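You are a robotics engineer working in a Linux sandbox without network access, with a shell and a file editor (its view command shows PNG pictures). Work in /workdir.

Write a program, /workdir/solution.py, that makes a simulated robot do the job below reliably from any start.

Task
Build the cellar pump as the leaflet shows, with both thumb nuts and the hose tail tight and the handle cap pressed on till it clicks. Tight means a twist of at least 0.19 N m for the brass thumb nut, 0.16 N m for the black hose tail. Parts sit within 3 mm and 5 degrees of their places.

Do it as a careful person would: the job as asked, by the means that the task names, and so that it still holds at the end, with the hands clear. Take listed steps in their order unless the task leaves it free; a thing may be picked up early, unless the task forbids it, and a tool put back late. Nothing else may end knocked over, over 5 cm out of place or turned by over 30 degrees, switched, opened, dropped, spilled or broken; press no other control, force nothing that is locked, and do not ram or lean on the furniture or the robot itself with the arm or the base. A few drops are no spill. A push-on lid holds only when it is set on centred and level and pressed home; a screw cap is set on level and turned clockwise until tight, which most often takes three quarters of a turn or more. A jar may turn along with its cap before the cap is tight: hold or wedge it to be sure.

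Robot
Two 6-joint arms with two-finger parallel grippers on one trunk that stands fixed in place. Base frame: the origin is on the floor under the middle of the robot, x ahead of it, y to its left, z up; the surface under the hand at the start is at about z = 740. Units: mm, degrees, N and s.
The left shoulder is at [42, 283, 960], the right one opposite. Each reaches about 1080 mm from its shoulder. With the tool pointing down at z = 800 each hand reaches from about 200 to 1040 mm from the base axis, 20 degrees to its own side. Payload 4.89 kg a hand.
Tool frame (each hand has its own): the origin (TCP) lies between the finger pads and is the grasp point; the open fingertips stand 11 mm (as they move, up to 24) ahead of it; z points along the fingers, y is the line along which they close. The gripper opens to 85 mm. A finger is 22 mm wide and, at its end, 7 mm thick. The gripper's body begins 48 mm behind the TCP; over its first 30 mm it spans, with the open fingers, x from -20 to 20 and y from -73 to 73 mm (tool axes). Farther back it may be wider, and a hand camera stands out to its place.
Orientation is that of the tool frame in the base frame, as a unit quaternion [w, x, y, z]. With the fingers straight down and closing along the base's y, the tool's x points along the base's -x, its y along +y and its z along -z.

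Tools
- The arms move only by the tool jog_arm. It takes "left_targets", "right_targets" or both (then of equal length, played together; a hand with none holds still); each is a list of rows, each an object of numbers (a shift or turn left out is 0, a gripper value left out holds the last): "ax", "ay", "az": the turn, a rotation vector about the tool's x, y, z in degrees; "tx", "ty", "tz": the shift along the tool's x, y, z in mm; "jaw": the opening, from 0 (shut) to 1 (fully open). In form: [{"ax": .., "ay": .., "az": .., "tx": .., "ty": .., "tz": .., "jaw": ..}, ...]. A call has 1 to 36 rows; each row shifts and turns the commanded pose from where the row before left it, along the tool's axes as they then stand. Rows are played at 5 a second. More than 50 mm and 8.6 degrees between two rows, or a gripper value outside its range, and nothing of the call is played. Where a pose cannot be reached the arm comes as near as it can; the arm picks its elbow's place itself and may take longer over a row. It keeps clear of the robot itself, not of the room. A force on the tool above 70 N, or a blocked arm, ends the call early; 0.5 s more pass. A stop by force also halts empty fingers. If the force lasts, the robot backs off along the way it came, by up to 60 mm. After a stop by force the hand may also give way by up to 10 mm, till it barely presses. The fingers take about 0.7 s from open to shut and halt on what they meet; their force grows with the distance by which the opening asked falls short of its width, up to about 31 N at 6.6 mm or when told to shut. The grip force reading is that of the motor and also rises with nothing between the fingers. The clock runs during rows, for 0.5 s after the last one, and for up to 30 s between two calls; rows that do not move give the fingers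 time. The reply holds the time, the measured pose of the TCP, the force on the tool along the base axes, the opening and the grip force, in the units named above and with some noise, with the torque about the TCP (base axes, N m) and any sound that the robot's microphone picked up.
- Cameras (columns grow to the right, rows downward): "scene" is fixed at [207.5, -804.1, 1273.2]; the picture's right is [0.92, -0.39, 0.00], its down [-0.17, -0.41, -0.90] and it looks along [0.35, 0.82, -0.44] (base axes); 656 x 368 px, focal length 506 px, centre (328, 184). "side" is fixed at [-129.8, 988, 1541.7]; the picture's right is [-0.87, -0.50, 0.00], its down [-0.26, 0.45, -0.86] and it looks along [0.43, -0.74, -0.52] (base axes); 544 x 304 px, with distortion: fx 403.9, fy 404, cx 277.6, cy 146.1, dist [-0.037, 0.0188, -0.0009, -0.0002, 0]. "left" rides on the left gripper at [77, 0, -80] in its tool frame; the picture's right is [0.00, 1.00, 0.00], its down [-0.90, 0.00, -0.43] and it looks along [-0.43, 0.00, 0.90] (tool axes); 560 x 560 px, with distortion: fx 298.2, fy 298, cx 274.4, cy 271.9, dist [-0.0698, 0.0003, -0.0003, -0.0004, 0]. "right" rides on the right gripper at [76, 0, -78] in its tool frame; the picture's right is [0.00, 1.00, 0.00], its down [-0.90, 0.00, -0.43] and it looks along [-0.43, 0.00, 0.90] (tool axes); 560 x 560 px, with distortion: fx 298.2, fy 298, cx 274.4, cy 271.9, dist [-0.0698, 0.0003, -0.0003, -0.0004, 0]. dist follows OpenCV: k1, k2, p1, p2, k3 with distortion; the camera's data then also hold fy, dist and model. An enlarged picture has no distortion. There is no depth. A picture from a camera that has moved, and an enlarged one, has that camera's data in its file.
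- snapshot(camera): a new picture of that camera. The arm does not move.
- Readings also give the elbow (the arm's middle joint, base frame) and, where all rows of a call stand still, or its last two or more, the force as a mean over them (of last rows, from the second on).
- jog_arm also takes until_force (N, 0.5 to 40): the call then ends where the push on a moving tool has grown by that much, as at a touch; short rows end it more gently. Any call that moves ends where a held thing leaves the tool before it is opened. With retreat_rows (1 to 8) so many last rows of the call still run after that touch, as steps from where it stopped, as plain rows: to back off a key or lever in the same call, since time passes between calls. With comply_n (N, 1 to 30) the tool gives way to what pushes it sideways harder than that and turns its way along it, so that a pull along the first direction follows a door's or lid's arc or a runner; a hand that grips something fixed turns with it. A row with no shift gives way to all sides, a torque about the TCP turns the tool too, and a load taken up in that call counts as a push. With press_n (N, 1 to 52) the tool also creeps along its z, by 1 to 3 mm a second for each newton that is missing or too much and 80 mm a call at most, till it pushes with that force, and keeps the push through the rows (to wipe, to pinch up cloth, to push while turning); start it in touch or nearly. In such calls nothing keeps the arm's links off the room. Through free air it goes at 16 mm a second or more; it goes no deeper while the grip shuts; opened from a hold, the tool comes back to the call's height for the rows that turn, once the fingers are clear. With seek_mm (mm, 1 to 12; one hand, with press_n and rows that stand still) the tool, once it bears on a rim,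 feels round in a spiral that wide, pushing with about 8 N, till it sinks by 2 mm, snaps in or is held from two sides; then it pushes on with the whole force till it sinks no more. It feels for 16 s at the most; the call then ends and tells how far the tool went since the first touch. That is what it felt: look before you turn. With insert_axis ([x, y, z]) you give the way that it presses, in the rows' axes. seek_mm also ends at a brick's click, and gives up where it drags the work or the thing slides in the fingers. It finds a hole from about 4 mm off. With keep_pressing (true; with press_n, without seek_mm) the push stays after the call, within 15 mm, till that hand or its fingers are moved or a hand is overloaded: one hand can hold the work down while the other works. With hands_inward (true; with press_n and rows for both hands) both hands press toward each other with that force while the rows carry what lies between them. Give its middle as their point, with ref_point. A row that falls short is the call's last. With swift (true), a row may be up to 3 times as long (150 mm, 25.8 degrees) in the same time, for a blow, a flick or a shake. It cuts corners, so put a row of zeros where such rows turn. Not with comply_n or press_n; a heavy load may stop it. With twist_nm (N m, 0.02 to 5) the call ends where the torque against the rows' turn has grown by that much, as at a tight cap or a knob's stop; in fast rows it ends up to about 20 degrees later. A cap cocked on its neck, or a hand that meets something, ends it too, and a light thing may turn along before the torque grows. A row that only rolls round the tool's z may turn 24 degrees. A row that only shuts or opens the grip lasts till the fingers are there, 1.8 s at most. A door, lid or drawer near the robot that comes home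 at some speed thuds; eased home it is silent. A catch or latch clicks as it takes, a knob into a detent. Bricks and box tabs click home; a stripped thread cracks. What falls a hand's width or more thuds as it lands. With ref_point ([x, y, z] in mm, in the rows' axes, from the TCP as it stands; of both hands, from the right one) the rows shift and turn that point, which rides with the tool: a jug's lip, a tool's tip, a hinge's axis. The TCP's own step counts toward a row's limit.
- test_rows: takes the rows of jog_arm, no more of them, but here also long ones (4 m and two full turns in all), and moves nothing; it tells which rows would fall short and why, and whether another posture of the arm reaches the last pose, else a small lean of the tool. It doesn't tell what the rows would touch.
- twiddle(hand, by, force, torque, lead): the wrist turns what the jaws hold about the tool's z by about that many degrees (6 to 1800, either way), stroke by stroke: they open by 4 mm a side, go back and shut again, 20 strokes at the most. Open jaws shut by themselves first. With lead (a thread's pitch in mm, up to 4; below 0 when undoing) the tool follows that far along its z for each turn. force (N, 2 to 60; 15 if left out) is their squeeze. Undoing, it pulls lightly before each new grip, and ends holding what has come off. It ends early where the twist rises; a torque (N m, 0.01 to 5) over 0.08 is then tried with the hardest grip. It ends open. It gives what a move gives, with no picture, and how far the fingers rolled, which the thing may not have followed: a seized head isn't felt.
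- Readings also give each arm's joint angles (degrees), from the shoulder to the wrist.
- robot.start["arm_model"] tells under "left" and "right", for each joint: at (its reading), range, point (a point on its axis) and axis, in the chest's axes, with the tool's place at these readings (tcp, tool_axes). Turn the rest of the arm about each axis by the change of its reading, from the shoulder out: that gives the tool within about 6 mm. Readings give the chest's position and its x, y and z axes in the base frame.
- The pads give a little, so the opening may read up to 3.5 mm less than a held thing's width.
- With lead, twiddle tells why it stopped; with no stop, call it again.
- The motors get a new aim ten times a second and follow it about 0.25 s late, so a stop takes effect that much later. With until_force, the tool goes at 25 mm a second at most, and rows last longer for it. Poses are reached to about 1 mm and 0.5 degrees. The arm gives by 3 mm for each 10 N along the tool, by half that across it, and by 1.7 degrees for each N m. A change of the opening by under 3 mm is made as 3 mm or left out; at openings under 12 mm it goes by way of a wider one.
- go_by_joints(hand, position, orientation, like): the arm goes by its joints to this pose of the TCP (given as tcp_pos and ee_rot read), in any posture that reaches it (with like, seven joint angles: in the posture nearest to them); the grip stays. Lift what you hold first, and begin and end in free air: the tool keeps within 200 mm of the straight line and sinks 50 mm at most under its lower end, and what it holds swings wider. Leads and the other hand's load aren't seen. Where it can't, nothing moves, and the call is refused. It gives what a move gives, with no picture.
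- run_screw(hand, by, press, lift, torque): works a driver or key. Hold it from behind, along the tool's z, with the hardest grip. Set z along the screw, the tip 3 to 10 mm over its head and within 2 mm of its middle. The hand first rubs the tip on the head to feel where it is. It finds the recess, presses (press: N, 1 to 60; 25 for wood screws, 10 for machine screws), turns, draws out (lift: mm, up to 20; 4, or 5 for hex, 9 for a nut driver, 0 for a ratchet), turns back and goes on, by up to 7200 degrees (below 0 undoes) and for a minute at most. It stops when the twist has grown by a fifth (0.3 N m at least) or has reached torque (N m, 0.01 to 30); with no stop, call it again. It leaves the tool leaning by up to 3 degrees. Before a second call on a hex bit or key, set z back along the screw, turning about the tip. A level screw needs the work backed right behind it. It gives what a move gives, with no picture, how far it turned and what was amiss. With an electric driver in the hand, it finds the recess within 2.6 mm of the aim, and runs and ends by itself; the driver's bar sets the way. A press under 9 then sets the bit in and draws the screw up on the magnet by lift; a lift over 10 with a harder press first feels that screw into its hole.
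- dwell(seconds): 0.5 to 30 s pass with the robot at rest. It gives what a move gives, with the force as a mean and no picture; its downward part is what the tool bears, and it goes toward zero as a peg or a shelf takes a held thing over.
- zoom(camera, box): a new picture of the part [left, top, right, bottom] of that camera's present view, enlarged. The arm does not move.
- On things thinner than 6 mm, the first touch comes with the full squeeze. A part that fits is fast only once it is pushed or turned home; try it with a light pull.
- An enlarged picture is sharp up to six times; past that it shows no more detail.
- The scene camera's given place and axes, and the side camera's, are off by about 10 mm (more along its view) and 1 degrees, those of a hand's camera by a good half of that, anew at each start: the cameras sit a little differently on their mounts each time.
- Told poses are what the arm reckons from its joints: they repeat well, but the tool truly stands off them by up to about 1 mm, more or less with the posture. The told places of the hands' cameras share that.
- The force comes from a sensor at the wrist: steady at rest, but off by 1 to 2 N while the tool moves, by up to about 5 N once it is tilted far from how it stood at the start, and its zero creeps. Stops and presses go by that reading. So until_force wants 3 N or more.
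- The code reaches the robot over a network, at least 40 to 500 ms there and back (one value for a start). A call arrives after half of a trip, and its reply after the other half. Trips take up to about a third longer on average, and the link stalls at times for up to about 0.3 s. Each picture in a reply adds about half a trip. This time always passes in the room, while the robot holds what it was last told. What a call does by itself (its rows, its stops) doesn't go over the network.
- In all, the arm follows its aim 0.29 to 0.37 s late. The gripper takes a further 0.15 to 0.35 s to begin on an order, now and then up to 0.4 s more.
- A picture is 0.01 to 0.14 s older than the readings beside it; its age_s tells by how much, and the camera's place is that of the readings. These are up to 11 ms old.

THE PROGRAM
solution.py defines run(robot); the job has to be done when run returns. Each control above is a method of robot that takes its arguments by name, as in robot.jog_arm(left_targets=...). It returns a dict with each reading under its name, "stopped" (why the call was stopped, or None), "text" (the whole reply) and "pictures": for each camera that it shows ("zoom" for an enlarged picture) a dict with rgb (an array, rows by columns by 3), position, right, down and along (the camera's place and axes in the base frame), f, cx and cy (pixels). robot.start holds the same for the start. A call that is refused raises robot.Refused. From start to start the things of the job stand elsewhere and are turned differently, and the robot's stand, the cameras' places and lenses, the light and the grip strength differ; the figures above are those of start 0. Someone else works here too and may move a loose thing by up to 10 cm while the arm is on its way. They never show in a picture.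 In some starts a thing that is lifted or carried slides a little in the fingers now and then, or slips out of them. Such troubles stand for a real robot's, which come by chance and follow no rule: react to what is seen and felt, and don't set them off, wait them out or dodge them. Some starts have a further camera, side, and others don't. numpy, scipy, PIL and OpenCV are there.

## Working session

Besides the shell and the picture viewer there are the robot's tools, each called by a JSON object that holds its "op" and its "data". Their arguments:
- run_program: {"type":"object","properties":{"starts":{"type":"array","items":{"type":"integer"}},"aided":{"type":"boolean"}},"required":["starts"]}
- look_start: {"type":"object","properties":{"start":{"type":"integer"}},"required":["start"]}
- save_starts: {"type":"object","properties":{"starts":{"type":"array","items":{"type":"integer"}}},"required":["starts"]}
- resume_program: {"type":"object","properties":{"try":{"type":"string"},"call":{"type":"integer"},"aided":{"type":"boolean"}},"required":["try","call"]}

Start 0 reads:
t: 0.0
left_tcp_pos: [585.3, 217.2, 993.9]
left_ee_rot: [0.0, 0.0, 1.0, 0.0]
left_ft_force: [0.0, 0.0, 0.0]
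left_ft_torque: [0.0, 0.0, 0.0]
left_finger_gap: 85.1
left_gripper_force: 0.0
left_joint angles: [7.3, 11.0, 0.0, 100.1, 111.1, 90.0, 7.4]
left_elbow: [140.1, 403.2, 1377.0]
right_tcp_pos: [575.8, -265.5, 1036.8]
right_ee_rot: [0.0, 0.0, 1.0, 0.0]
right_ft_force: [0.0, 0.0, 0.0]
right_ft_torque: [0.0, 0.0, 0.0]
right_finger_gap: 85.1
right_gripper_force: 0.0
right_joint angles: [2.3, 5.9, 0.0, 99.5, 105.4, 90.0, 2.3]
right_elbow: [103.1, -410.9, 1382.8]
chest position: [-0.0, -0.1, 960.0]
chest axes: [[1.0, 0.0, 0.0], [0.0, 1.0, 0.0], [0.0, 0.0, 1.0]]
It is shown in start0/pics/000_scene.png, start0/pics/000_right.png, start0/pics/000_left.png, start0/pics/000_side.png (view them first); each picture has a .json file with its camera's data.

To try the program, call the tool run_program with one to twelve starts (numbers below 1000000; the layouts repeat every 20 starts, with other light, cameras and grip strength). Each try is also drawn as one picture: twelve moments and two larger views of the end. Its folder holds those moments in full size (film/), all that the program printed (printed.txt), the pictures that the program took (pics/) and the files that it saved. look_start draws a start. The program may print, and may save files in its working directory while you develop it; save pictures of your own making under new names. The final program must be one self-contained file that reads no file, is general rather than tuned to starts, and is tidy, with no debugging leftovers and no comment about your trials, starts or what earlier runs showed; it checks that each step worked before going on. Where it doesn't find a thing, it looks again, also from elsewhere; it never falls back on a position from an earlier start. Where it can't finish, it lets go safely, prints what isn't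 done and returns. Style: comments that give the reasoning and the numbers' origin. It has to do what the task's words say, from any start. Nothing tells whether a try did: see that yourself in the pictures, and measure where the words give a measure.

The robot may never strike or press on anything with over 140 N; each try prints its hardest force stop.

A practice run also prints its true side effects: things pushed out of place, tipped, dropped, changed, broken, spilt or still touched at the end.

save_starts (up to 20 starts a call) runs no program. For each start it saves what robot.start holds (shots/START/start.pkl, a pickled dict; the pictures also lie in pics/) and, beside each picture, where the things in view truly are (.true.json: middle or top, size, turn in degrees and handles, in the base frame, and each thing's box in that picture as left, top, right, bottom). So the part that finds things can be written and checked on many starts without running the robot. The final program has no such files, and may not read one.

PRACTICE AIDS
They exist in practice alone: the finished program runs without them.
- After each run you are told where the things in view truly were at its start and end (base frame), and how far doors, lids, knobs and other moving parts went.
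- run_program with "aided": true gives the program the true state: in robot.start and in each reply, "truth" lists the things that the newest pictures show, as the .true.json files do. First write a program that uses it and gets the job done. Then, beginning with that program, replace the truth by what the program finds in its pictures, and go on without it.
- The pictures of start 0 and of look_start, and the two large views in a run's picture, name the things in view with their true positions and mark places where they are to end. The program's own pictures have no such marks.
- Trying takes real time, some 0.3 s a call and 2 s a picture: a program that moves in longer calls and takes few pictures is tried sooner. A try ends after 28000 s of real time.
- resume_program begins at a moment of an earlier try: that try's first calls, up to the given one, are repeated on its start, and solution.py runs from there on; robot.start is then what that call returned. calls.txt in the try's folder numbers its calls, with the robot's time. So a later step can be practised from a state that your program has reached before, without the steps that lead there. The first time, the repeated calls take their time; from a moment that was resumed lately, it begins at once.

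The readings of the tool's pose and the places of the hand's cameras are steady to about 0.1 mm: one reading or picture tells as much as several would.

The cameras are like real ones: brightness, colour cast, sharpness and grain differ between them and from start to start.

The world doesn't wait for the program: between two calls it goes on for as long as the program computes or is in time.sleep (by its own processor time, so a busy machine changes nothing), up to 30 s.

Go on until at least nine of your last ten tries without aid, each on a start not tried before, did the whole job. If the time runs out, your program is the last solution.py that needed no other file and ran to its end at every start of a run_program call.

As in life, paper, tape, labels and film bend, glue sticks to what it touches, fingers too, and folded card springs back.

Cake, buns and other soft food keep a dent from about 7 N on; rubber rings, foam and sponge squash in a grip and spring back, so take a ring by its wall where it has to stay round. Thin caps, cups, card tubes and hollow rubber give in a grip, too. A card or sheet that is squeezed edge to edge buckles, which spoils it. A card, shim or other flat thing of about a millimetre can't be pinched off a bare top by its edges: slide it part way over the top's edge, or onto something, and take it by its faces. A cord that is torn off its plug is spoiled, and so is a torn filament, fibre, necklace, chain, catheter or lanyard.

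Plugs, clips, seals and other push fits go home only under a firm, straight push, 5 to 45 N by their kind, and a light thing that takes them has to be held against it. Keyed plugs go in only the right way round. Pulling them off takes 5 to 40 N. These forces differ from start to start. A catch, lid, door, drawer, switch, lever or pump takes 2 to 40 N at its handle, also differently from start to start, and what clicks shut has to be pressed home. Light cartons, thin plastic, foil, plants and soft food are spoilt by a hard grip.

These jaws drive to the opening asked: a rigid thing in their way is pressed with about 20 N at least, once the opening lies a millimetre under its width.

```bash
cd /workdir && ls -laR . | head -50 && cat start0/pics/*.json | head -200; nproc; free -g; python3 -V
```

```text
.:
total 16
drwxr-xr-x  4 agent agent 4096 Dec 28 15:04 .
drwxr-xr-x 22 root  root  4096 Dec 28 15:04 ..
drwxr-xr-x  2 agent agent 4096 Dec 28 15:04 pics
drwxr-xr-x  3 agent agent 4096 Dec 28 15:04 start0

./pics:
total 8
drwxr-xr-x 2 agent agent 4096 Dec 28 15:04 .
drwxr-xr-x 4 agent agent 4096 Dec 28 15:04 ..

./start0:
total 12
drwxr-xr-x 3 agent agent 4096 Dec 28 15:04 .
drwxr-xr-x 4 agent agent 4096 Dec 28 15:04 ..
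drwxr-xr-x 2 agent agent 4096 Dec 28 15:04 pics

./start0/pics:
total 1548
drwxr-xr-x 2 agent agent   4096 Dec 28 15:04 .
drwxr-xr-x 3 agent agent   4096 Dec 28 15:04 ..
-rw-r--r-- 1 agent agent    269 Jan  1  1970 000_left.json
-rw-r--r-- 1 agent agent 393848 Jan  1  1970 000_left.png
-rw-r--r-- 1 agent agent    275 Jan  1  1970 000_right.json
-rw-r--r-- 1 agent agent 441130 Jan  1  1970 000_right.png
-rw-r--r-- 1 agent agent    196 Jan  1  1970 000_scene.json
-rw-r--r-- 1 agent agent 439080 Jan  1  1970 000_scene.png
-rw-r--r-- 1 agent agent    276 Jan  1  1970 000_side.json
-rw-r--r-- 1 agent agent 277972 Jan  1  1970 000_side.png
{"position": [508.3, 217.1, 1073.4], "right": [0.001, 1.0, 0.0004], "down": [0.9031, -0.0011, 0.4293], "along": [0.4293, -0.0, -0.9031], "f": 298.2, "cx": 274.4, "cy": 271.9, "fy": 298.0, "dist": [-0.0698, 0.0003, -0.0003, -0.0004, 0], "model": "radial", "age_s": 0.07}{"position": [499.3, -265.3, 1115.6], "right": [0.0012, 1.0, 0.0005], "down": [0.9031, -0.0013, 0.4293], "along": [0.4293, -0.0001, -0.9031], "f": 298.2, "cx": 274.4, "cy": 271.9, "fy": 298.0, "dist": [-0.0698, 0.0003, -0.0003, -0.0004, 0], "model": "radial", "age_s": 0.085}{"position": [207.5, -804.1, 1273.2], "right": [0.9197, -0.3926, 0.0], "down": [-0.1738, -0.4071, -0.8967], "along": [0.352, 0.8247, -0.4427], "f": 505.5, "cx": 328.0, "cy": 184.0, "age_s": 0.095}{"position": [-129.8, 988.0, 1541.7], "right": [-0.8666, -0.4989, 0.0], "down": [-0.2569, 0.4463, -0.8572], "along": [0.4277, -0.7429, -0.515], "f": 403.9, "cx": 277.6, "cy": 146.1, "fy": 404.0, "dist": [-0.037, 0.0188, -0.0009, -0.0002, 0], "model": "radial", "age_s": 0.089}2
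               total        used        free      shared  buff/cache   available
Mem:               3           0           3           0           0           3
Swap:              0           0           0
Python 3.13.15
```

View /workdir/start0/pics/000_scene.png

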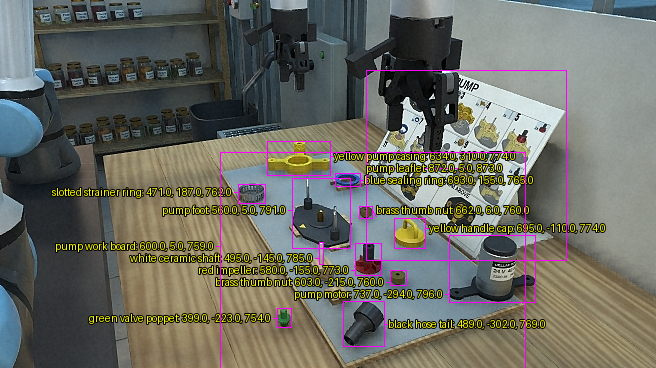

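View /workdir/start0/pics/000_right.png

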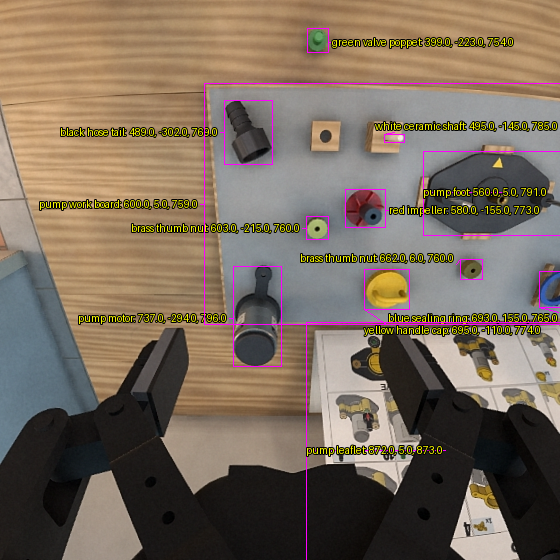

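View /workdir/start0/pics/000_left.png

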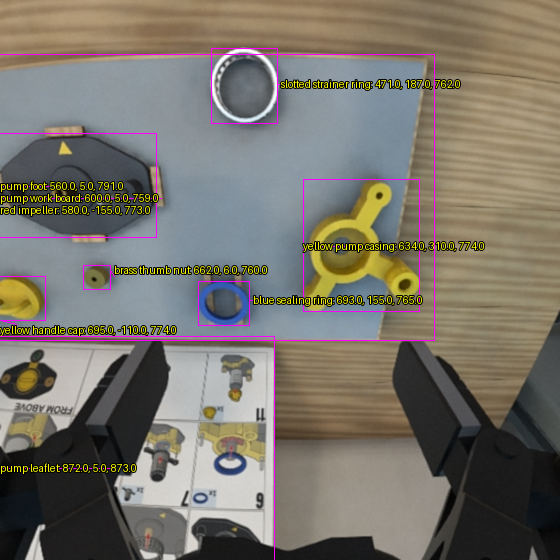

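View /workdir/start0/pics/000_side.png

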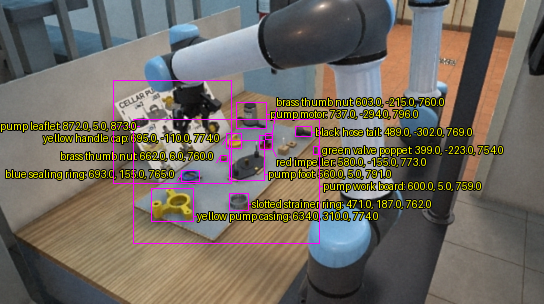

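{"op": "save_starts", "data": {"starts": [0,1,2,3,4,5,6,7,8,9,10,11,12,13,14,15,16,17,18,19]}}

```text
shots/0: start.pkl, pics/000_scene.true.json, pics/000_right.true.json, pics/000_left.true.json, pics/000_side.true.json
shots/1: start.pkl, pics/000_scene.true.json, pics/000_right.true.json, pics/000_left.true.json, pics/000_side.true.json
shots/2: start.pkl, pics/000_scene.true.json, pics/000_right.true.json, pics/000_left.true.json, pics/000_side.true.json
shots/3: start.pkl, pics/000_scene.true.json, pics/000_right.true.json, pics/000_left.true.json, pics/000_side.true.json
shots/4: start.pkl, pics/000_scene.true.json, pics/000_right.true.json, pics/000_left.true.json, pics/000_side.true.json
shots/5: start.pkl, pics/000_scene.true.json, pics/000_right.true.json, pics/000_left.true.json, pics/000_side.true.json
shots/6: start.pkl, pics/000_scene.true.json, pics/000_right.true.json, pics/000_left.true.json, pics/000_side.true.json
shots/7: start.pkl, pics/000_scene.true.json, pics/000_right.true.json, pics/000_left.true.json, pics/000_side.true.json
shots/8: start.pkl, pics/000_scene.true.json, pics/000_right.true.json, pics/000_left.true.json, pics/000_side.true.json
shots/9: start.pkl, pics/000_scene.true.json, pics/000_right.true.json, pics/000_left.true.json, pics/000_side.true.json
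shots/10: start.pkl, pics/000_scene.true.json, pics/000_right.true.json, pics/000_left.true.json, pics/000_side.true.json
shots/11: start.pkl, pics/000_scene.true.json, pics/000_right.true.json, pics/000_left.true.json, pics/000_side.true.json
shots/12: start.pkl, pics/000_scene.true.json, pics/000_right.true.json, pics/000_left.true.json, pics/000_side.true.json
shots/13: start.pkl, pics/000_scene.true.json, pics/000_right.true.json, pics/000_left.true.json, pics/000_side.true.json
shots/14: start.pkl, pics/000_scene.true.json, pics/000_right.true.json, pics/000_left.true.json, pics/000_side.true.json
shots/15: start.pkl, pics/000_scene.true.json, pics/000_right.true.json, pics/000_left.true.json, pics/000_side.true.json
shots/16: start.pkl, pics/000_scene.true.json, pics/000_right.true.json, pics/000_left.true.json, pics/000_side.true.json
shots/17: start.pkl, pics/000_scene.true.json, pics/000_right.true.json, pics/000_left.true.json, pics/000_side.true.json
shots/18: start.pkl, pics/000_scene.true.json, pics/000_right.true.json, pics/000_left.true.json, pics/000_side.true.json
shots/19: start.pkl, pics/000_scene.true.json, pics/000_right.true.json, pics/000_left.true.json, pics/000_side.true.json
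```

```bash
cd /workdir && ls -R shots/0; cat shots/0/pics/000_scene.true.json; echo; python3 -c "
import pickle
d=pickle.load(open('shots/0/start.pkl','rb'))
for k,v in d.items():
    if k=='pictures':
        for c,p in v.items(): print(c,{a:(b if a!='rgb' else b.shape) for a,b in p.items()})
    else: print(k,repr(v))
"; pip list 2>/dev/null
```

```text
shots/0:
pics
start.pkl

shots/0/pics:
000_left.json
000_left.png
000_left.true.json
000_right.json
000_right.png
000_right.true.json
000_scene.json
000_scene.png
000_scene.true.json
000_side.json
000_side.png
000_side.true.json
{"time_s": 0.0, "things": [{"name": "slotted strainer ring", "centre": [471.0, 187.0, 762.0], "size": [58.0, 58.0, 20.0], "yaw": -179.0, "tilt": 0, "foot_top_z": [752.0, 772.0], "box": [238, 184, 265, 203]}, {"name": "yellow pump casing", "centre": [634.0, 310.0, 774.0], "size": [156.0, 119.0, 44.0], "yaw": 156.0, "tilt": 0, "foot_top_z": [752.0, 796.0], "box": [267, 141, 330, 175]}, {"name": "white ceramic shaft", "centre": [495.0, -145.0, 785.0], "size": [6.0, 6.0, 66.0], "yaw": -90.0, "tilt": 0, "foot_top_z": [752.0, 818.0], "box": [319, 242, 323, 264]}, {"name": "red impeller", "centre": [580.0, -155.0, 773.0], "size": [47.0, 45.0, 43.0], "yaw": -90.0, "tilt": 0, "foot_top_z": [752.0, 795.0], "box": [355, 243, 381, 275]}, {"name": "blue sealing ring", "centre": [693.0, 155.0, 765.0], "size": [59.0, 59.0, 8.0], "yaw": -90.0, "tilt": 0, "foot_top_z": [761.0, 769.0], "box": [335, 173, 360, 186]}, {"name": "pump motor", "centre": [737.0, -294.0, 796.0], "size": [156.0, 68.0, 88.0], "yaw": 172.0, "tilt": 0, "foot_top_z": [752.0, 840.0], "box": [449, 235, 535, 302]}, {"name": "green valve poppet", "centre": [399.0, -223.0, 754.0], "size": [21.0, 21.0, 29.0], "yaw": 175.0, "tilt": 0, "foot_top_z":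 [740.0, 769.0], "box": [277, 308, 291, 327]}, {"name": "brass thumb nut", "centre": [662.0, 6.0, 760.0], "size": [26.0, 26.0, 16.0], "yaw": 21.0, "tilt": 0, "foot_top_z": [752.0, 768.0], "box": [359, 206, 372, 218]}, {"name": "brass thumb nut", "centre": [603.0, -215.0, 760.0], "size": [26.0, 26.0, 16.0], "yaw": 173.0, "tilt": 0, "foot_top_z": [752.0, 768.0], "box": [390, 270, 406, 285]}, {"name": "black hose tail", "centre": [489.0, -302.0, 769.0], "size": [40.0, 40.0, 59.0], "yaw": -154.0, "tilt": 104, "foot_top_z": [743.0, 796.0], "box": [343, 301, 384, 346]}, {"name": "yellow handle cap", "centre": [695.0, -110.0, 774.0], "size": [58.0, 58.0, 44.0], "yaw": -90.0, "tilt": 0, "foot_top_z": [752.0, 796.0], "box": [394, 218, 425, 248]}, {"name": "pump foot", "centre": [560.0, 5.0, 791.0], "size": [164.0, 100.0, 78.0], "yaw": -90.0, "tilt": 0, "foot_top_z": [752.0, 830.0], "box": [292, 178, 350, 248]}, {"name": "pump work board", "centre": [600.0, 5.0, 759.0], "size": [700.0, 320.0, 38.0], "yaw": -90.0, "tilt": 0, "foot_top_z": [740.0, 778.0], "box": [220, 152, 525, 368]}, {"name": "pump leaflet", "centre": [872.0, 5.0, 873.0], "size": [420.0, 193.0, 265.0], "yaw": -90.0, "tilt": 0, "foot_top_z": [740.0, 1005.0], "box": [366, 70, 566, 260]}]}
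stopped None
text 't: 0.0\nleft_tcp_pos: [585.3, 217.2, 993.9]\nleft_ee_rot: [0.0, 0.0, 1.0, 0.0]\nleft_ft_force: [0.0, 0.0, 0.0]\nleft_ft_torque: [0.0, 0.0, 0.0]\nleft_finger_gap: 85.1\nleft_gripper_force: 0.0\nleft_joint angles: [7.3, 11.0, 0.0, 100.1, 111.1, 90.0, 7.4]\nleft_elbow: [140.1, 403.2, 1377.0]\nright_tcp_pos: [575.8, -265.5, 1036.8]\nright_ee_rot: [0.0, 0.0, 1.0, 0.0]\nright_ft_force: [0.0, 0.0, 0.0]\nright_ft_torque: [0.0, 0.0, 0.0]\nright_finger_gap: 85.1\nright_gripper_force: 0.0\nright_joint angles: [2.3, 5.9, 0.0, 99.5, 105.4, 90.0, 2.3]\nright_elbow: [103.1, -410.9, 1382.8]\nchest position: [-0.0, -0.1, 960.0]\nchest axes: [[1.0, 0.0, 0.0], [0.0, 1.0, 0.0], [0.0, 0.0, 1.0]]'
t 0.0
left_tcp_pos [585.3, 217.2, 993.9]
left_ee_rot [0.0, 0.0, 1.0, 0.0]
left_ft_force [0.0, 0.0, 0.0]
left_ft_torque [0.0, 0.0, 0.0]
left_finger_gap 85.1
left_gripper_force 0.0
left_joint angles [7.3, 11.0, 0.0, 100.1, 111.1, 90.0, 7.4]
left_elbow [140.1, 403.2, 1377.0]
right_tcp_pos [575.8, -265.5, 1036.8]
right_ee_rot [0.0, 0.0, 1.0, 0.0]
right_ft_force [0.0, 0.0, 0.0]
right_ft_torque [0.0, 0.0, 0.0]
right_finger_gap 85.1
right_gripper_force 0.0
right_joint angles [2.3, 5.9, 0.0, 99.5, 105.4, 90.0, 2.3]
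right_elbow [103.1, -410.9, 1382.8]
chest position [-0.0, -0.1, 960.0]
chest axes [[1.0, 0.0, 0.0], [0.0, 1.0, 0.0], [0.0, 0.0, 1.0]]
scene {'position': array([ 207.5, -804.1, 1273.2]), 'right': array([ 0.9197, -0.3926,  0.    ]), 'down': array([-0.1738, -0.4071, -0.8967]), 'along': array([ 0.352 ,  0.8247, -0.4427]), 'f': 505.5, 'cx': 328.0, 'cy': 184.0, 'age_s': 0.095, 'rgb': (368, 656, 3)}
right {'position': array([ 499.3, -265.3, 1115.6]), 'right': array([1.2e-03, 1.0e+00, 5.0e-04]), 'down': array([ 0.9031, -0.0013,  0.4293]), 'along': array([ 4.293e-01, -1.000e-04, -9.031e-01]), 'f': 298.2, 'cx': 274.4, 'cy': 271.9, 'fy': 298.0, 'dist': array([-0.0698,  0.0003, -0.0003, -0.0004,  0.    ]), 'model': 'radial', 'age_s': 0.085, 'rgb': (560, 560, 3)}
left {'position': array([ 508.3,  217.1, 1073.4]), 'right': array([1.e-03, 1.e+00, 4.e-04]), 'down': array([ 0.9031, -0.0011,  0.4293]), 'along': array([ 0.4293, -0.    , -0.9031]), 'f': 298.2, 'cx': 274.4, 'cy': 271.9, 'fy': 298.0, 'dist': array([-0.0698,  0.0003, -0.0003, -0.0004,  0.    ]), 'model': 'radial', 'age_s': 0.07, 'rgb': (560, 560, 3)}
side {'position': array([-129.8,  988. , 1541.7]), 'right': array([-0.8666, -0.4989,  0.    ]), 'down': array([-0.2569,  0.4463, -0.8572]), 'along': array([ 0.4277, -0.7429, -0.515 ]), 'f': 403.9, 'cx': 277.6, 'cy': 146.1, 'fy': 404.0, 'dist': array([-0.037 ,  0.0188, -0.0009, -0.0002,  0.    ]), 'model': 'radial', 'age_s': 0.089, 'rgb': (304, 544, 3)}
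arm_model {'left': {'at': [7.35, 11.02, 0.0, 100.1, 111.13, 89.99, 7.35], 'range': [[-170.0, 170.0], [-95.0, 112.0], [0.0, 0.0], [2.0, 164.0], [-66.0, 273.0], [-170.0, 170.0], [-175.0, 175.0]], 'point': [[60.0, 420.0, 0.0], [42.4, 283.1, 0.0], [42.4, 283.1, 0.0], [139.7, 402.7, 417.2], [502.4, 355.9, 275.9], [486.1, 229.9, 275.9], [585.3, 217.1, 175.9]], 'axis': [[0.0, 0.0, -1.0], [0.1279, 0.9918, 0.0], [0.0, 0.0, 0.0], [0.1279, 0.9918, 0.0], [-0.1279, -0.9918, 0.0], [0.9918, -0.1279, 0.0001], [-0.0001, 0.0003, 1.0]], 'slides': [False, False, False, False, False, False, False], 'tcp': [585.3, 217.1, 33.9], 'tool_axes': [[-1.0, -0.0001, -0.0001], [-0.0001, 1.0, -0.0003], [0.0001, -0.0003, -1.0]]}, 'right': {'at': [2.28, 5.89, 0.0, 99.49, 105.37, 90.0, 2.29], 'range': [[-170.0, 170.0], [-95.0, 112.0], [0.0, 0.0], [2.0, 164.0], [-66.0, 273.0], [-170.0, 170.0], [-175.0, 175.0]], 'point': [[60.0, -420.0, 0.0], [54.5, -282.1, 0.0], [54.5, -282.1, 0.0], [103.3, -411.3, 422.8], [481.0, -396.3, 318.8], [475.9, -269.4, 318.8], [575.8, -265.4, 218.8]], 'axis': [[0.0, 0.0, 1.0], [-0.0397, 0.9992, 0.0], [0.0, 0.0, 0.0], [-0.0397, 0.9992, 0.0], [0.0397, -0.9992, 0.0], [-0.9992, -0.0397, 0.0001], [-0.0001, 0.0, -1.0]], 'slides': [False, False, False, False, False, False, False], 'tcp': [575.8, -265.4, 76.8], 'tool_axes': [[-1.0, 0.0002, 0.0001], [0.0002, 1.0, 0.0], [-0.0001, 0.0, -1.0]]}}
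```

```bash
cd /workdir && python3 -c "
import json,pickle,glob,os
short={'black hose tail':'tail','blue sealing ring':'seal','brass thumb nut':'nut','green valve poppet':'pop','pump foot':'foot','pump leaflet':'leaf','pump motor':'mot','pump work board':'board','red impeller':'imp','slotted strainer ring':'str','white ceramic shaft':'shaft','yellow handle cap':'cap','yellow pump casing':'cas'}
for s in range(20):
    d=pickle.load(open(f'shots/{s}/start.pkl','rb'))
    th={}
    for f in glob.glob(f'shots/{s}/pics/*.true.json'):
        for t in json.load(open(f))['things']:
            th[(t['name'],tuple(t['centre']))]=t
    ft=[t for t in th.values() if t['name']=='pump foot'][0]
    o=ft['centre']
    out=f'{s}: foot {o[:2]} {ft[\"yaw\"]} side={\"side\" in d[\"pictures\"]} '
    for k in sorted(th):
        t=th[k]
        n=short.get(t['name'],t['name'])
        if n in('foot',): continue
        out+=f'{n}({t[\"centre\"][0]-o[0]:.0f},{t[\"centre\"][1]-o[1]:.0f}'+(f',z{t[\"centre\"][2]:.0f},T{t[\"tilt\"]}' if t['tilt'] else '')+(f',y{t[\"yaw\"]:.0f}' if n in('mot','cas','tail','leaf','board') else '')+') '
    print(out)
"
```

```text
0: foot [560.0, 5.0] -90.0 side=True tail(-71,-307,z769,T104,y-154) seal(133,150) nut(43,-220) nut(102,1) pop(-161,-228) leaf(312,0,y-90) mot(177,-299,y172) board(40,0,y-90) imp(20,-160) str(-89,182) shaft(-65,-150) cap(135,-115) cas(74,305,y156) 
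1: foot [560.0, -95.0] -90.0 side=True tail(-56,-272,z769,T104,y-77) seal(133,150) nut(108,58) nut(186,86) pop(-69,-344) leaf(312,0,y-90) mot(167,-304,y23) board(40,0,y-90) imp(24,-203) str(-104,218) shaft(-65,-150) cap(164,-189) cas(72,318,y28) 
2: foot [560.0, 55.0] -90.0 side=True tail(-21,-344,z767,T113,y-135) seal(133,150) nut(115,12) nut(160,71) pop(-118,-284) leaf(312,0,y-90) mot(127,-329,y-44) board(40,0,y-90) imp(20,-160) str(-27,164) shaft(-65,-150) cap(147,-68) cas(7,310,y147) 
3: foot [660.0, 5.0] -90.0 side=True tail(-164,-139,z757,T104,y154) seal(133,150) nut(31,223) nut(72,133) pop(-107,-259) leaf(314,-20,y-90) mot(79,-369,z794,T8,y-74) board(40,0,y-90) imp(146,-204) str(-102,183) shaft(-65,-150) cap(135,-115) cas(69,331,y1) 
4: foot [660.0, 5.0] -90.0 side=True tail(-22,-237,z769,T104,y-172) seal(133,150) nut(140,-32) nut(171,53) pop(-111,-210) leaf(312,0,y-90) mot(170,-319,y-111) board(40,0,y-90) imp(14,-129) str(-112,172) shaft(-65,-150) cap(171,-146) cas(94,266,y-178) 
5: foot [610.0, 55.0] -90.0 side=True tail(-120,-324,z763,T83,y-108) seal(133,150) nut(41,110) nut(131,211) pop(-38,-185) mot(32,-374,z791,T15,y-174) board(40,0,y-90) imp(161,38) str(-134,157,z758,T17) shaft(-65,-150) cap(100,-223) cas(17,328,y-168) 
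6: foot [710.0, -45.0] -90.0 side=True tail(-88,-270,z769,T104,y97) seal(133,150) nut(139,-216) nut(155,56) pop(-137,-198) mot(127,-322,y31) board(40,0,y-90) imp(133,-154) str(-105,206) shaft(-65,-150) cap(111,-68) cas(71,329,y-30) 
7: foot [610.0, 55.0] -90.0 side=True tail(-82,-276,z769,T104,y-46) seal(133,150) nut(84,-3) nut(152,59) pop(-40,-211) leaf(317,-31,y-91) mot(115,-250,y-90) board(40,0,y-90) imp(27,-181) str(-86,174) shaft(-65,-150) cap(160,-54) cas(17,336,y-73) 
8: foot [560.0, -95.0] -90.0 side=True tail(-43,-316,z769,T104,y23) seal(133,150) nut(88,-15) nut(137,-21) pop(-103,-222) leaf(319,27,y-90) mot(127,-338,y-112) board(40,0,y-90) imp(3,-185) str(-88,200) shaft(-65,-150) cap(107,-109) cas(98,297,y-15) 
9: foot [560.0, 5.0] -90.0 side=True tail(-159,-146,z757,T104,y115) seal(133,150) nut(60,111) nut(81,41) pop(-97,-254) leaf(312,0,y-90) mot(122,-311,y88) board(40,0,y-90) imp(10,-131) str(-87,259) shaft(-65,-150) cap(144,-83) cas(107,305,y-76) 
10: foot [610.0, 5.0] -90.0 side=True tail(-129,-158,z762,T86,y149) seal(133,150) nut(110,88) nut(176,59) pop(-43,-370,z750,T90) leaf(312,0,y-90) mot(112,-319,y-105) board(40,0,y-90) imp(5,-173) str(-124,158,z761,T25) shaft(-65,-150) cap(107,-73) cas(39,292,y55) 
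11: foot [560.0, -45.0] -90.0 side=True tail(-72,-418,z757,T104,y-128) seal(133,150) nut(22,128) nut(131,37) pop(-74,-190) leaf(312,0,y-90) mot(125,-272,y-87) board(40,0,y-90) imp(21,-222) str(-129,178,z759,T21) shaft(-65,-150) cap(107,-91) cas(35,341,y-73) 
12: foot [710.0, -45.0] -90.0 side=True tail(-129,-435,z757,T103,y43) seal(133,150) nut(96,-18) nut(114,63) pop(-159,-200) mot(53,-313,y-114) board(40,0,y-90) imp(70,-134) str(-65,181) shaft(-65,-150) cap(157,-111) cas(9,342,y159) 
13: foot [660.0, 5.0] -90.0 side=True tail(-160,-212,z757,T104,y119) seal(133,150) nut(81,-51) nut(178,-220) pop(-27,-232) mot(75,-363,z794,T12,y140) board(40,0,y-90) imp(107,41) str(-135,157,z758,T17) shaft(-65,-150) cap(114,-146) cas(5,290,y-4) 
14: foot [560.0, 105.0] -90.0 side=True tail(-121,-232,z764,T82,y102) seal(133,150) nut(90,-81) nut(90,72) pop(-110,-187) leaf(312,0,y-90) mot(140,-325,y84) board(40,0,y-90) imp(10,-183) str(-51,174) shaft(-65,-150) cap(133,-183) cas(37,314,y-23) 
15: foot [660.0, -45.0] -90.0 side=True tail(-106,-322,z769,T104,y-26) seal(133,150) nut(153,-43) nut(178,-185) pop(-150,-251) leaf(312,0,y-90) mot(169,-328,y-48) board(40,0,y-90) imp(26,-187) str(-16,198) shaft(-65,-150) cap(135,-115) cas(94,322,y171) 
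16: foot [710.0, -45.0] -90.0 side=True tail(-19,-343,z769,T104,y163) seal(133,150) nut(92,-91) nut(92,76) pop(-101,-266) mot(123,-299,y147) board(40,0,y-90) imp(80,-189) str(-128,165,z760,T21) shaft(-65,-150) cap(162,-175) cas(5,286,y74) 
17: foot [660.0, -45.0] -90.0 side=True tail(-132,-206,z764,T122,y146) seal(133,150) nut(111,58) nut(146,211) pop(-15,-234) mot(21,-335,y26) board(40,0,y-90) imp(55,-164) str(-86,202) shaft(-65,-150) cap(172,-33) cas(39,329,y7) 
18: foot [660.0, 105.0] -90.0 side=True tail(-104,-317,z769,T104,y84) seal(133,150) nut(96,-28) nut(185,209) pop(-104,-215) mot(121,-343,y14) imp(20,-160) str(-112,216) shaft(-65,-150) cap(122,-220) cas(1,340,y172) 
19: foot [710.0, 5.0] -90.0 side=True tail(-137,-310,z761,T87,y68) seal(133,150) nut(93,0) nut(114,-196) pop(-164,-200) mot(76,-316,y57) board(40,0,y-90) imp(20,-160) str(-112,173) shaft(-65,-150) cap(118,-123) cas(17,357,z773,T14,y-129) 
```

```bash
mkdir -p /workdir/dev && cd /workdir && cat > dev/lib0.py <<'EOF'
import numpy as np, cv2, pickle, time
from scipy.spatial.transform import Rotation as Rot
DOWN = np.diag([-1.0, 1.0, -1.0])
def rz(a): return Rot.from_euler('z', a, degrees=True).as_matrix()
def ry(a): return Rot.from_euler('y', a, degrees=True).as_matrix()
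def rx(a): return Rot.from_euler('x', a, degrees=True).as_matrix()
class Arm:
    def __init__(s, robot, side):
        s.robot, s.side = robot, side
        s.take(robot.start); s.p, s.R = s.mp.copy(), s.mR.copy()
    def take(s, r):
        s.r = r
        s.mp = np.array(r[s.side+'_tcp_pos'], float)
        q = r[s.side+'_ee_rot']; s.mR = Rot.from_quat([*q[1:], q[0]]).as_matrix()
        s.F = np.array(r[s.side+'_ft_force']); s.T = np.array(r[s.side+'_ft_torque']); s.gap = r[s.side+'_finger_gap']
    def rows(s, p, R, step=45, astep=8):
        p = np.array(p, float)
        rv = Rot.from_matrix(s.R.T @ R).as_rotvec(degrees=True)
        n = max(1, int(np.ceil(np.linalg.norm(p-s.p)/step)), int(np.ceil(np.linalg.norm(rv)/astep)))
        out=[]; Rc=s.R.copy(); dR=Rot.from_rotvec(rv/n,degrees=True).as_matrix()
        for i in range(n):
            t = Rc.T @ (p-s.p)/n
            out.append(dict(tx=t[0],ty=t[1],tz=t[2],ax=rv[0]/n,ay=rv[1]/n,az=rv[2]/n))
            Rc = Rc @ dR
        return [{k:float(v) for k,v in r.items()} for r in out]
    def jog(s, rows, **kw):
        r = s.robot.jog_arm(**{s.side+'_targets': rows}, **kw); s.take(r); return r
    def go(s, p=None, R=None, step=45, astep=8, **kw):
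        p = s.p if p is None else np.array(p,float); R = s.R if R is None else R
        rows = s.rows(p, R, step, astep)
        for i in range(0,len(rows),36):
            r = s.jog(rows[i:i+36], **kw)
            if r['stopped']:
                print('stopped', r['stopped']); s.p, s.R = s.mp.copy(), s.mR.copy(); return r
        s.p, s.R = p.copy(), R.copy()
        return r
    def jaw(s, mm, **kw):
        return s.jog([dict(jaw=float(np.clip(mm/85,0,1)))], **kw)
def save(name, pic):
    cv2.imwrite(name+'.png', pic['rgb'][:,:,::-1]); pickle.dump(pic, open(name+'.pkl','wb'))
EOF
cat dev/lib0.py > solution.py; cat >> solution.py <<'EOF'
def run(robot):
    L, Rr = Arm(robot,'left'), Arm(robot,'right')
    r = L.go([500,420,1050]); print(r['text']); print(r.keys(), r['pictures'].keys())
    R = ry(-50) @ DOWN
    cam = np.array([872,5,873]) - 420*R[:,2]
    r = Rr.go(cam - R @ np.array([76,0,-78]), R); print(r['text'])
    r = robot.snapshot(camera='right'); print(r['text']); save('leaf', r['pictures']['right'])
    for i in range(3):
        for j in range(2):
            box=[100+i*110, 10+j*115, 100+i*110+130, 10+j*115+130]
            r = robot.zoom(camera='right', box=box); save(f'z{i}{j}', r['pictures']['zoom'])
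    print(r['text']); print({k:(v if k!='rgb' else v.shape) for k,v in r['pictures']['zoom'].items()})
    r = robot.zoom(camera='right', box=[110,0,440,270]); save(f'zall', r['pictures']['zoom'])
    print({k:(v if k!='rgb' else v.shape) for k,v in r['pictures']['zoom'].items()})
    r = robot.zoom(camera='scene', box=[220,130,540,368]); save(f'zscene', r['pictures']['zoom'])
    print({k:(v if k!='rgb' else v.shape) for k,v in r['pictures']['zoom'].items()})
EOF
```

```text
(no output)
```

{"op": "run_program", "data": {"starts": [0]}}

```text
start 0: the program ran to its end; ended at 7 s after 11 calls; force stops 0; side effects: none; picture: runs/002_start0/film.png
truly, at the start (base frame, mm): slotted strainer ring middle [471.0, 187.0, 762.0], turned -179.0 degrees; yellow pump casing middle [634.0, 310.0, 774.0], turned 156.0 degrees; white ceramic shaft middle [495.0, -145.0, 785.0], turned -90.0 degrees; red impeller middle [580.0, -155.0, 773.0], turned -90.0 degrees; blue sealing ring middle [693.0, 155.0, 765.0], turned -90.0 degrees; pump motor middle [737.0, -294.0, 796.0], turned 172.0 degrees; green valve poppet middle [399.0, -223.0, 754.0], turned 175.0 degrees; brass thumb nut middle [662.0, 6.0, 760.0], turned 21.0 degrees; brass thumb nut middle [603.0, -215.0, 760.0], turned 173.0 degrees; black hose tail middle [489.0, -302.0, 769.0], turned -154.0 degrees; yellow handle cap middle [695.0, -110.0, 774.0], turned -90.0 degrees; pump foot middle [560.0, 5.0, 791.0], turned -90.0 degrees; pump work board middle [600.0, 5.0, 759.0], turned -90.0 degrees; pump leaflet middle [872.0, 5.0, 873.0], turned -90.0 degrees
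truly, at the end (base frame, mm): slotted strainer ring middle [471.0, 187.0, 762.0], turned -179.0 degrees; yellow pump casing middle [634.0, 310.0, 774.0], turned 156.0 degrees; white ceramic shaft middle [495.0, -145.0, 785.0], turned -90.0 degrees; red impeller middle [580.0, -155.0, 773.0], turned -90.0 degrees; blue sealing ring middle [693.0, 155.0, 765.0], turned -90.0 degrees; pump motor middle [737.0, -294.0, 796.0], turned 172.0 degrees; green valve poppet middle [399.0, -223.0, 754.0], turned 175.0 degrees; brass thumb nut middle [662.0, 6.0, 760.0], turned 21.0 degrees; brass thumb nut middle [603.0, -215.0, 760.0], turned 173.0 degrees; black hose tail middle [489.0, -302.0, 769.0], turned -154.0 degrees; yellow handle cap middle [695.0, -110.0, 774.0], turned -90.0 degrees; pump leaflet middle [872.0, 5.0, 873.0], turned -90.0 degrees; pump foot middle [560.0, 5.0, 791.0], turned -90.0 degrees; pump work board middle [600.0, 5.0, 759.0], turned -90.0 degrees
t_tcp_pos: [575.9, -265.3, 1036.8]
right_ee_rot: [0.0, 0.0, 1.0, 0.0]
right_ft_force: [0.1, 0.0, 0.1]
right_ft_torque: [0.0, 0.02, -0.01]
right_finger_gap: 85.1
right_gripper_force: 0.1
right_joint angles: [2.3, 5.9, 0.0, 99.5, 105.4, 90.0, 2.3]
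right_elbow: [103.1, -410.9, 1382.8]
left joints allow a turn about the tool's z of: [150.0, -190.0]
chest position: [-0.0, 0.0, 960.0]
chest axes: [[1.0, 0.0001, 0.0], [-0.0001, 1.0, -0.0001], [0.0, 0.0001, 1.0]]
dict_keys(['stopped', 'text', 't', 'left_tcp_pos', 'left_ee_rot', 'left_ft_force', 'left_ft_torque', 'left_finger_gap', 'left_gripper_force', 'left_joint angles', 'left_elbow', 'right_tcp_pos', 'right_ee_rot', 'right_ft_force', 'right_ft_torque', 'right_finger_gap', 'right_gripper_force', 'right_joint angles', 'right_elbow', "left joints allow a turn about the tool's z of", 'chest position', 'chest axes', 'pictures']) dict_keys([])
t: 4.3
left_tcp_pos: [499.8, 420.1, 1050.0]
left_ee_rot: [0.0, 0.0, 1.0, 0.0]
left_ft_force: [0.5, -0.4, 0.3]
left_ft_torque: [0.08, 0.06, -0.01]
left_finger_gap: 85.1
left_gripper_force: 0.1
left_joint angles: [-17.7, -8.5, 0.0, 111.5, 103.0, 90.0, -17.7]
left_elbow: [1.9, 394.0, 1380.0]
right_tcp_pos: [658.4, 4.7, 1151.0]
right_ee_rot: [0.42, -0.001, 0.907, 0.0]
right_ft_force: [0.2, -1.5, -0.4]
right_ft_torque: [0.18, -0.05, 0.22]
right_finger_gap: 85.1
right_gripper_force: 0.0
right_joint angles: [32.7, 18.6, 0.0, 90.2, 153.5, 114.3, 22.4]
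right_elbow: [170.1, -341.0, 1363.1]
right joints allow a turn about the tool's z of: [150.0, -190.0]
chest position: [-0.0, 0.0, 960.0]
chest axes: [[1.0, 0.0001, 0.0], [-0.0001, 1.0, -0.0001], [0.0, 0.0001, 1.0]]
taken
4.05 times; it has an f, cx and cy of its own
{'position': array([ 549.2,    4.6, 1144. ]), 'right': array([-2.3e-03,  1.0e+00,  5.0e-04]), 'down': array([2.546e-01, 1.000e-04, 9.670e-01]), 'along': array([ 0.967 ,  0.0024, -0.2546]), 'f': 1207.7, 'cx': -185.2, 'cy': 625.9, 'age_s': 0.089, 'rgb': (560, 560, 3)}
{'position': array([ 549.2,    4.6, 1144. ]), 'right': array([-2.3e-03,  1.0e+00,  5.0e-04]), 'down': array([2.547e-01, 1.000e-04, 9.670e-01]), 'along': array([ 0.967 ,  0.0024, -0.2547]), 'f': 457.4, 'cx': 278.3, 'cy': 512.3, 'age_s': 0.063, 'rgb': (560, 560, 3)}
{'position': array([ 207.5, -804.1, 1273.2]), 'right': array([ 0.9197, -0.3926,  0.    ]), 'down': array([-0.1738, -0.4071, -0.8967]), 'along': array([ 0.352 ,  0.8247, -0.4427]), 'f': 781.7, 'cx': 247.6, 'cy': 83.5, 'age_s': 0.091, 'rgb': (368, 656, 3)}
```

```bash
cd /workdir && ls runs/*; ls runs/002_start0/*/; cat runs/002_start0/calls.txt | cut -c1-200; cd runs/002_start0; python3 -c "
import cv2,numpy as np
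a=cv2.imread('leaf.png');b=cv2.imread('zall.png')
cv2.imwrite('/tmp/v.png',np.hstack([a[::-1,::-1],b[::-1,::-1]]))"
```

```text
calls.txt
film
film.png
leaf.pkl
leaf.png
pics
printed.txt
solution.py
z00.pkl
z00.png
z01.pkl
z01.png
z10.pkl
z10.png
z11.pkl
z11.png
z20.pkl
z20.png
z21.pkl
z21.png
zall.pkl
zall.png
zscene.pkl
zscene.png
runs/002_start0/film/:
00_0s.png
01_0s.png
02_0s.png
03_5s.png
04_5s.png
05_5s.png
06_5s.png
07_5s.png
08_5s.png
09_7s.png
10_7s.png
11_7s.png

runs/002_start0/pics/:
000_left.json
000_left.png
000_right.json
000_right.png
000_scene.json
000_scene.png
000_side.json
000_side.png
003_right.json
003_right.png
004_zoom.json
004_zoom.png
005_zoom.json
005_zoom.png
007_zoom.json
007_zoom.png
008_zoom.json
008_zoom.png
009_zoom.json
009_zoom.png
010_zoom.json
010_zoom.png
011_zoom.json
011_zoom.png
012_zoom.json
012_zoom.png
1 2.0 s jog_arm
2 4.3 s jog_arm
3 4.5 s snapshot
4 4.8 s zoom
5 5.2 s zoom
6 5.5 s zoom
7 5.9 s zoom
8 6.2 s zoom
9 6.6 s zoom
10 6.9 s zoom
11 7.3 s zoom
```

View /tmp/v.png

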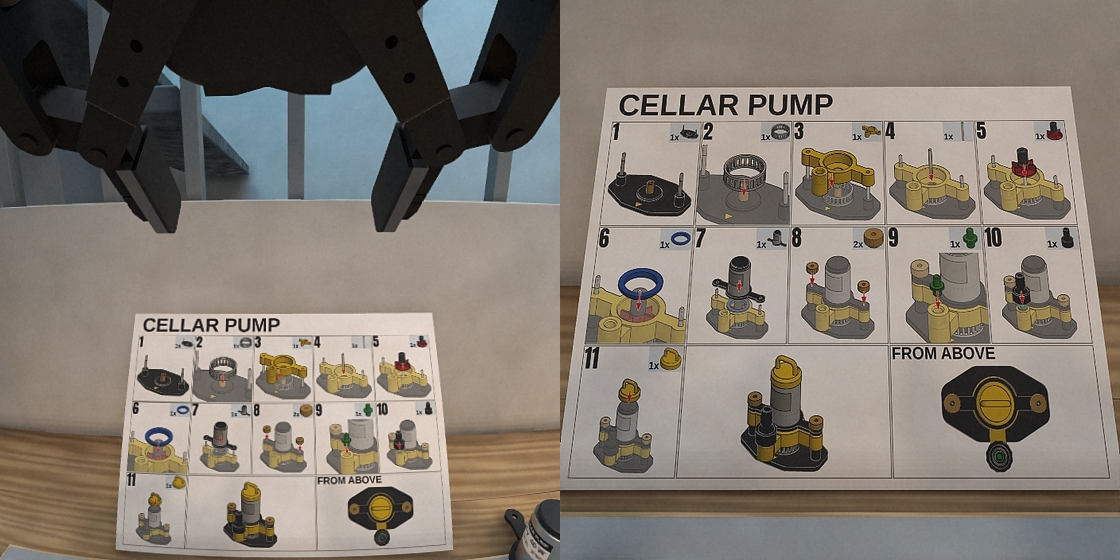

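```bash
cd /workdir && cat >> dev/lib0.py <<'EOF'
def proj(pic, P):
    P = np.asarray(P,float)-pic['position']
    z = P@pic['along']; x = P@pic['right']/z; y = P@pic['down']/z
    if 'dist' in pic:
        k1,k2,p1,p2,k3 = pic['dist']; r2=x*x+y*y; g=1+k1*r2+k2*r2*r2
        x,y = x*g+2*p1*x*y+p2*(r2+2*x*x), y*g+p1*(r2+2*y*y)+2*p2*x*y
    return np.stack([pic['cx']+pic['f']*x, pic['cy']+pic.get('fy',pic['f'])*y],-1)
def camnow(a):
    s=a.robot.start; p=s['pictures'][a.side]
    q=s[a.side+'_ee_rot']; R0=Rot.from_quat([*q[1:],q[0]]).as_matrix(); p0=np.array(s[a.side+'_tcp_pos'])
    M=a.mR@R0.T; c={k:v for k,v in p.items() if k!='rgb'}
    c['position']=a.mp+M@(p['position']-p0)
    for k in('right','down','along'): c[k]=M@p[k]
    return c
def zoomat(a, P, size):
    c=camnow(a); u=proj(c,P); d=(np.array(P)-c['position'])@c['along']; h=max(size/2*c['f']/d,20)
    box=[max(0,u[0]-h),max(0,u[1]-h),min(560,u[0]+h),min(560,u[1]+h)]
    return a.robot.zoom(camera=a.side, box=[int(round(b)) for b in box])['pictures']['zoom']
def lookfrom(a, P, dist, tilt=0, yaw=0):
    R = rz(yaw)@ry(-tilt)@DOWN
    cam=np.array(P,float)-dist*R[:,2]
    return a.go(cam-R@np.array([76,0,-78]),R)
EOF
cat dev/lib0.py > solution.py; cat >> solution.py <<'EOF'
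def run(robot):
    L, Rr = Arm(robot,'left'), Arm(robot,'right')
    r = L.go([500,480,1050])
    lookfrom(Rr,[872,5,873],330,54)
    up=np.array([193,0,265.]); up/=np.linalg.norm(up)
    for i,(u,v,s) in enumerate([(160,90,110),(80,90,110),(0,90,110),(-80,90,110),(-160,90,110),(160,-5,110),(80,-5,110),(0,-5,110),(-80,-5,110),(-160,-5,110),(160,-105,120),(40,-105,120),(-120,-105,120)]):
        save(f'l{i:02d}', zoomat(Rr, np.array([872,5+u,873])+v*up, s))
    for n,P,s in [('foot',[560,5,780],190),('shaft',[495,-145,780],90),('hold',[495,-205,765],70),('imp',[580,-155,773],70),('cap',[695,-110,774],80),('nut',[603,-215,760],45),('mot',[737,-294,796],180),('tail',[489,-302,769],85),('pop',[399,-223,754],45)]:
        lookfrom(Rr,P,200); save(n+'_0', zoomat(Rr,P,s))
        lookfrom(Rr,P,260,55,60); save(n+'_1', zoomat(Rr,P,s))
    Rr.go([500,-480,1050],DOWN)
    for n,P,s in [('str',[471,187,762],80),('seal',[693,155,765],90),('cas',[634,310,774],180)]:
        lookfrom(L,P,200); save(n+'_0', zoomat(L,P,s))
        lookfrom(L,P,260,55,-60); save(n+'_1', zoomat(L,P,s))
EOF
cat > dev/mont.py <<'EOF'
import sys,cv2,numpy as np
def mont(files,cols,out='/tmp/v.png',size=None,flip=False,label=True):
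    ims=[]
    for f in files:
        a=cv2.imread(f) if isinstance(f,str) else f
        if flip: a=a[::-1,::-1].copy()
        if size: a=cv2.resize(a,(size,int(size*a.shape[0]/a.shape[1])),interpolation=cv2.INTER_AREA if size<a.shape[1] else cv2.INTER_CUBIC)
        if label and isinstance(f,str): cv2.putText(a,'/'.join(f.split('/')[-1:])[:-4],(3,14),0,0.5,(0,255,255),1)
        ims.append(a)
    h=max(a.shape[0] for a in ims); w=max(a.shape[1] for a in ims)
    rows=(len(ims)+cols-1)//cols
    M=np.zeros((rows*h,cols*w,3),np.uint8)
    for i,a in enumerate(ims): M[i//cols*h:i//cols*h+a.shape[0],i%cols*w:i%cols*w+a.shape[1]]=a
    cv2.imwrite(out,M)
if __name__=='__main__':
    out,cols,size,flip=sys.argv[1],int(sys.argv[2]),int(sys.argv[3]),int(sys.argv[4])
    mont(sys.argv[5:],cols,out,size or None,flip)
EOF
```

```text
(no output)
```

{"op": "run_program", "data": {"starts": [0]}}

```text
start 0: the program ran to its end; ended at 89 s after 64 calls; force stops 0; side effects: none; picture: runs/003_start0/film.png
truly, at the start (base frame, mm): slotted strainer ring middle [471.0, 187.0, 762.0], turned -179.0 degrees; yellow pump casing middle [634.0, 310.0, 774.0], turned 156.0 degrees; white ceramic shaft middle [495.0, -145.0, 785.0], turned -90.0 degrees; red impeller middle [580.0, -155.0, 773.0], turned -90.0 degrees; blue sealing ring middle [693.0, 155.0, 765.0], turned -90.0 degrees; pump motor middle [737.0, -294.0, 796.0], turned 172.0 degrees; green valve poppet middle [399.0, -223.0, 754.0], turned 175.0 degrees; brass thumb nut middle [662.0, 6.0, 760.0], turned 21.0 degrees; brass thumb nut middle [603.0, -215.0, 760.0], turned 173.0 degrees; black hose tail middle [489.0, -302.0, 769.0], turned -154.0 degrees; yellow handle cap middle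 [695.0, -110.0, 774.0], turned -90.0 degrees; pump foot middle [560.0, 5.0, 791.0], turned -90.0 degrees; pump work board middle [600.0, 5.0, 759.0], turned -90.0 degrees; pump leaflet middle [872.0, 5.0, 873.0], turned -90.0 degrees
truly, at the end (base frame, mm): slotted strainer ring middle [471.0, 187.0, 762.0], turned -179.0 degrees; yellow pump casing middle [634.0, 310.0, 774.0], turned 156.0 degrees; white ceramic shaft middle [495.0, -145.0, 785.0], turned -90.0 degrees; red impeller middle [580.0, -155.0, 773.0], turned -90.0 degrees; blue sealing ring middle [693.0, 155.0, 765.0], turned -90.0 degrees; pump motor middle [737.0, -294.0, 796.0], turned 172.0 degrees; green valve poppet middle [399.0, -223.0, 754.0], turned 175.0 degrees; brass thumb nut middle [662.0, 6.0, 760.0], turned 21.0 degrees; brass thumb nut middle [603.0, -215.0, 760.0], turned 173.0 degrees; black hose tail middle [489.0, -302.0, 769.0], turned -154.0 degrees; yellow handle cap middle [695.0, -110.0, 774.0], turned -90.0 degrees; pump foot middle [560.0, 5.0, 791.0], turned -90.0 degrees; pump work board middle [600.0, 5.0, 759.0], turned -90.0 degrees
```

```bash
cd /workdir/runs/003_start0 && python3 ../../dev/mont.py /tmp/v.png 4 420 1 l0[0-9].png l1[0-2].png; python3 ../../dev/mont.py /tmp/v2.png 4 420 1 foot_?.png shaft_?.png hold_?.png imp_?.png cap_?.png nut_?.png; python3 ../../dev/mont.py /tmp/v3.png 4 420 1 mot_?.png tail_?.png pop_?.png str_?.png seal_?.png cas_?.png
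```

```text
(no output)
```

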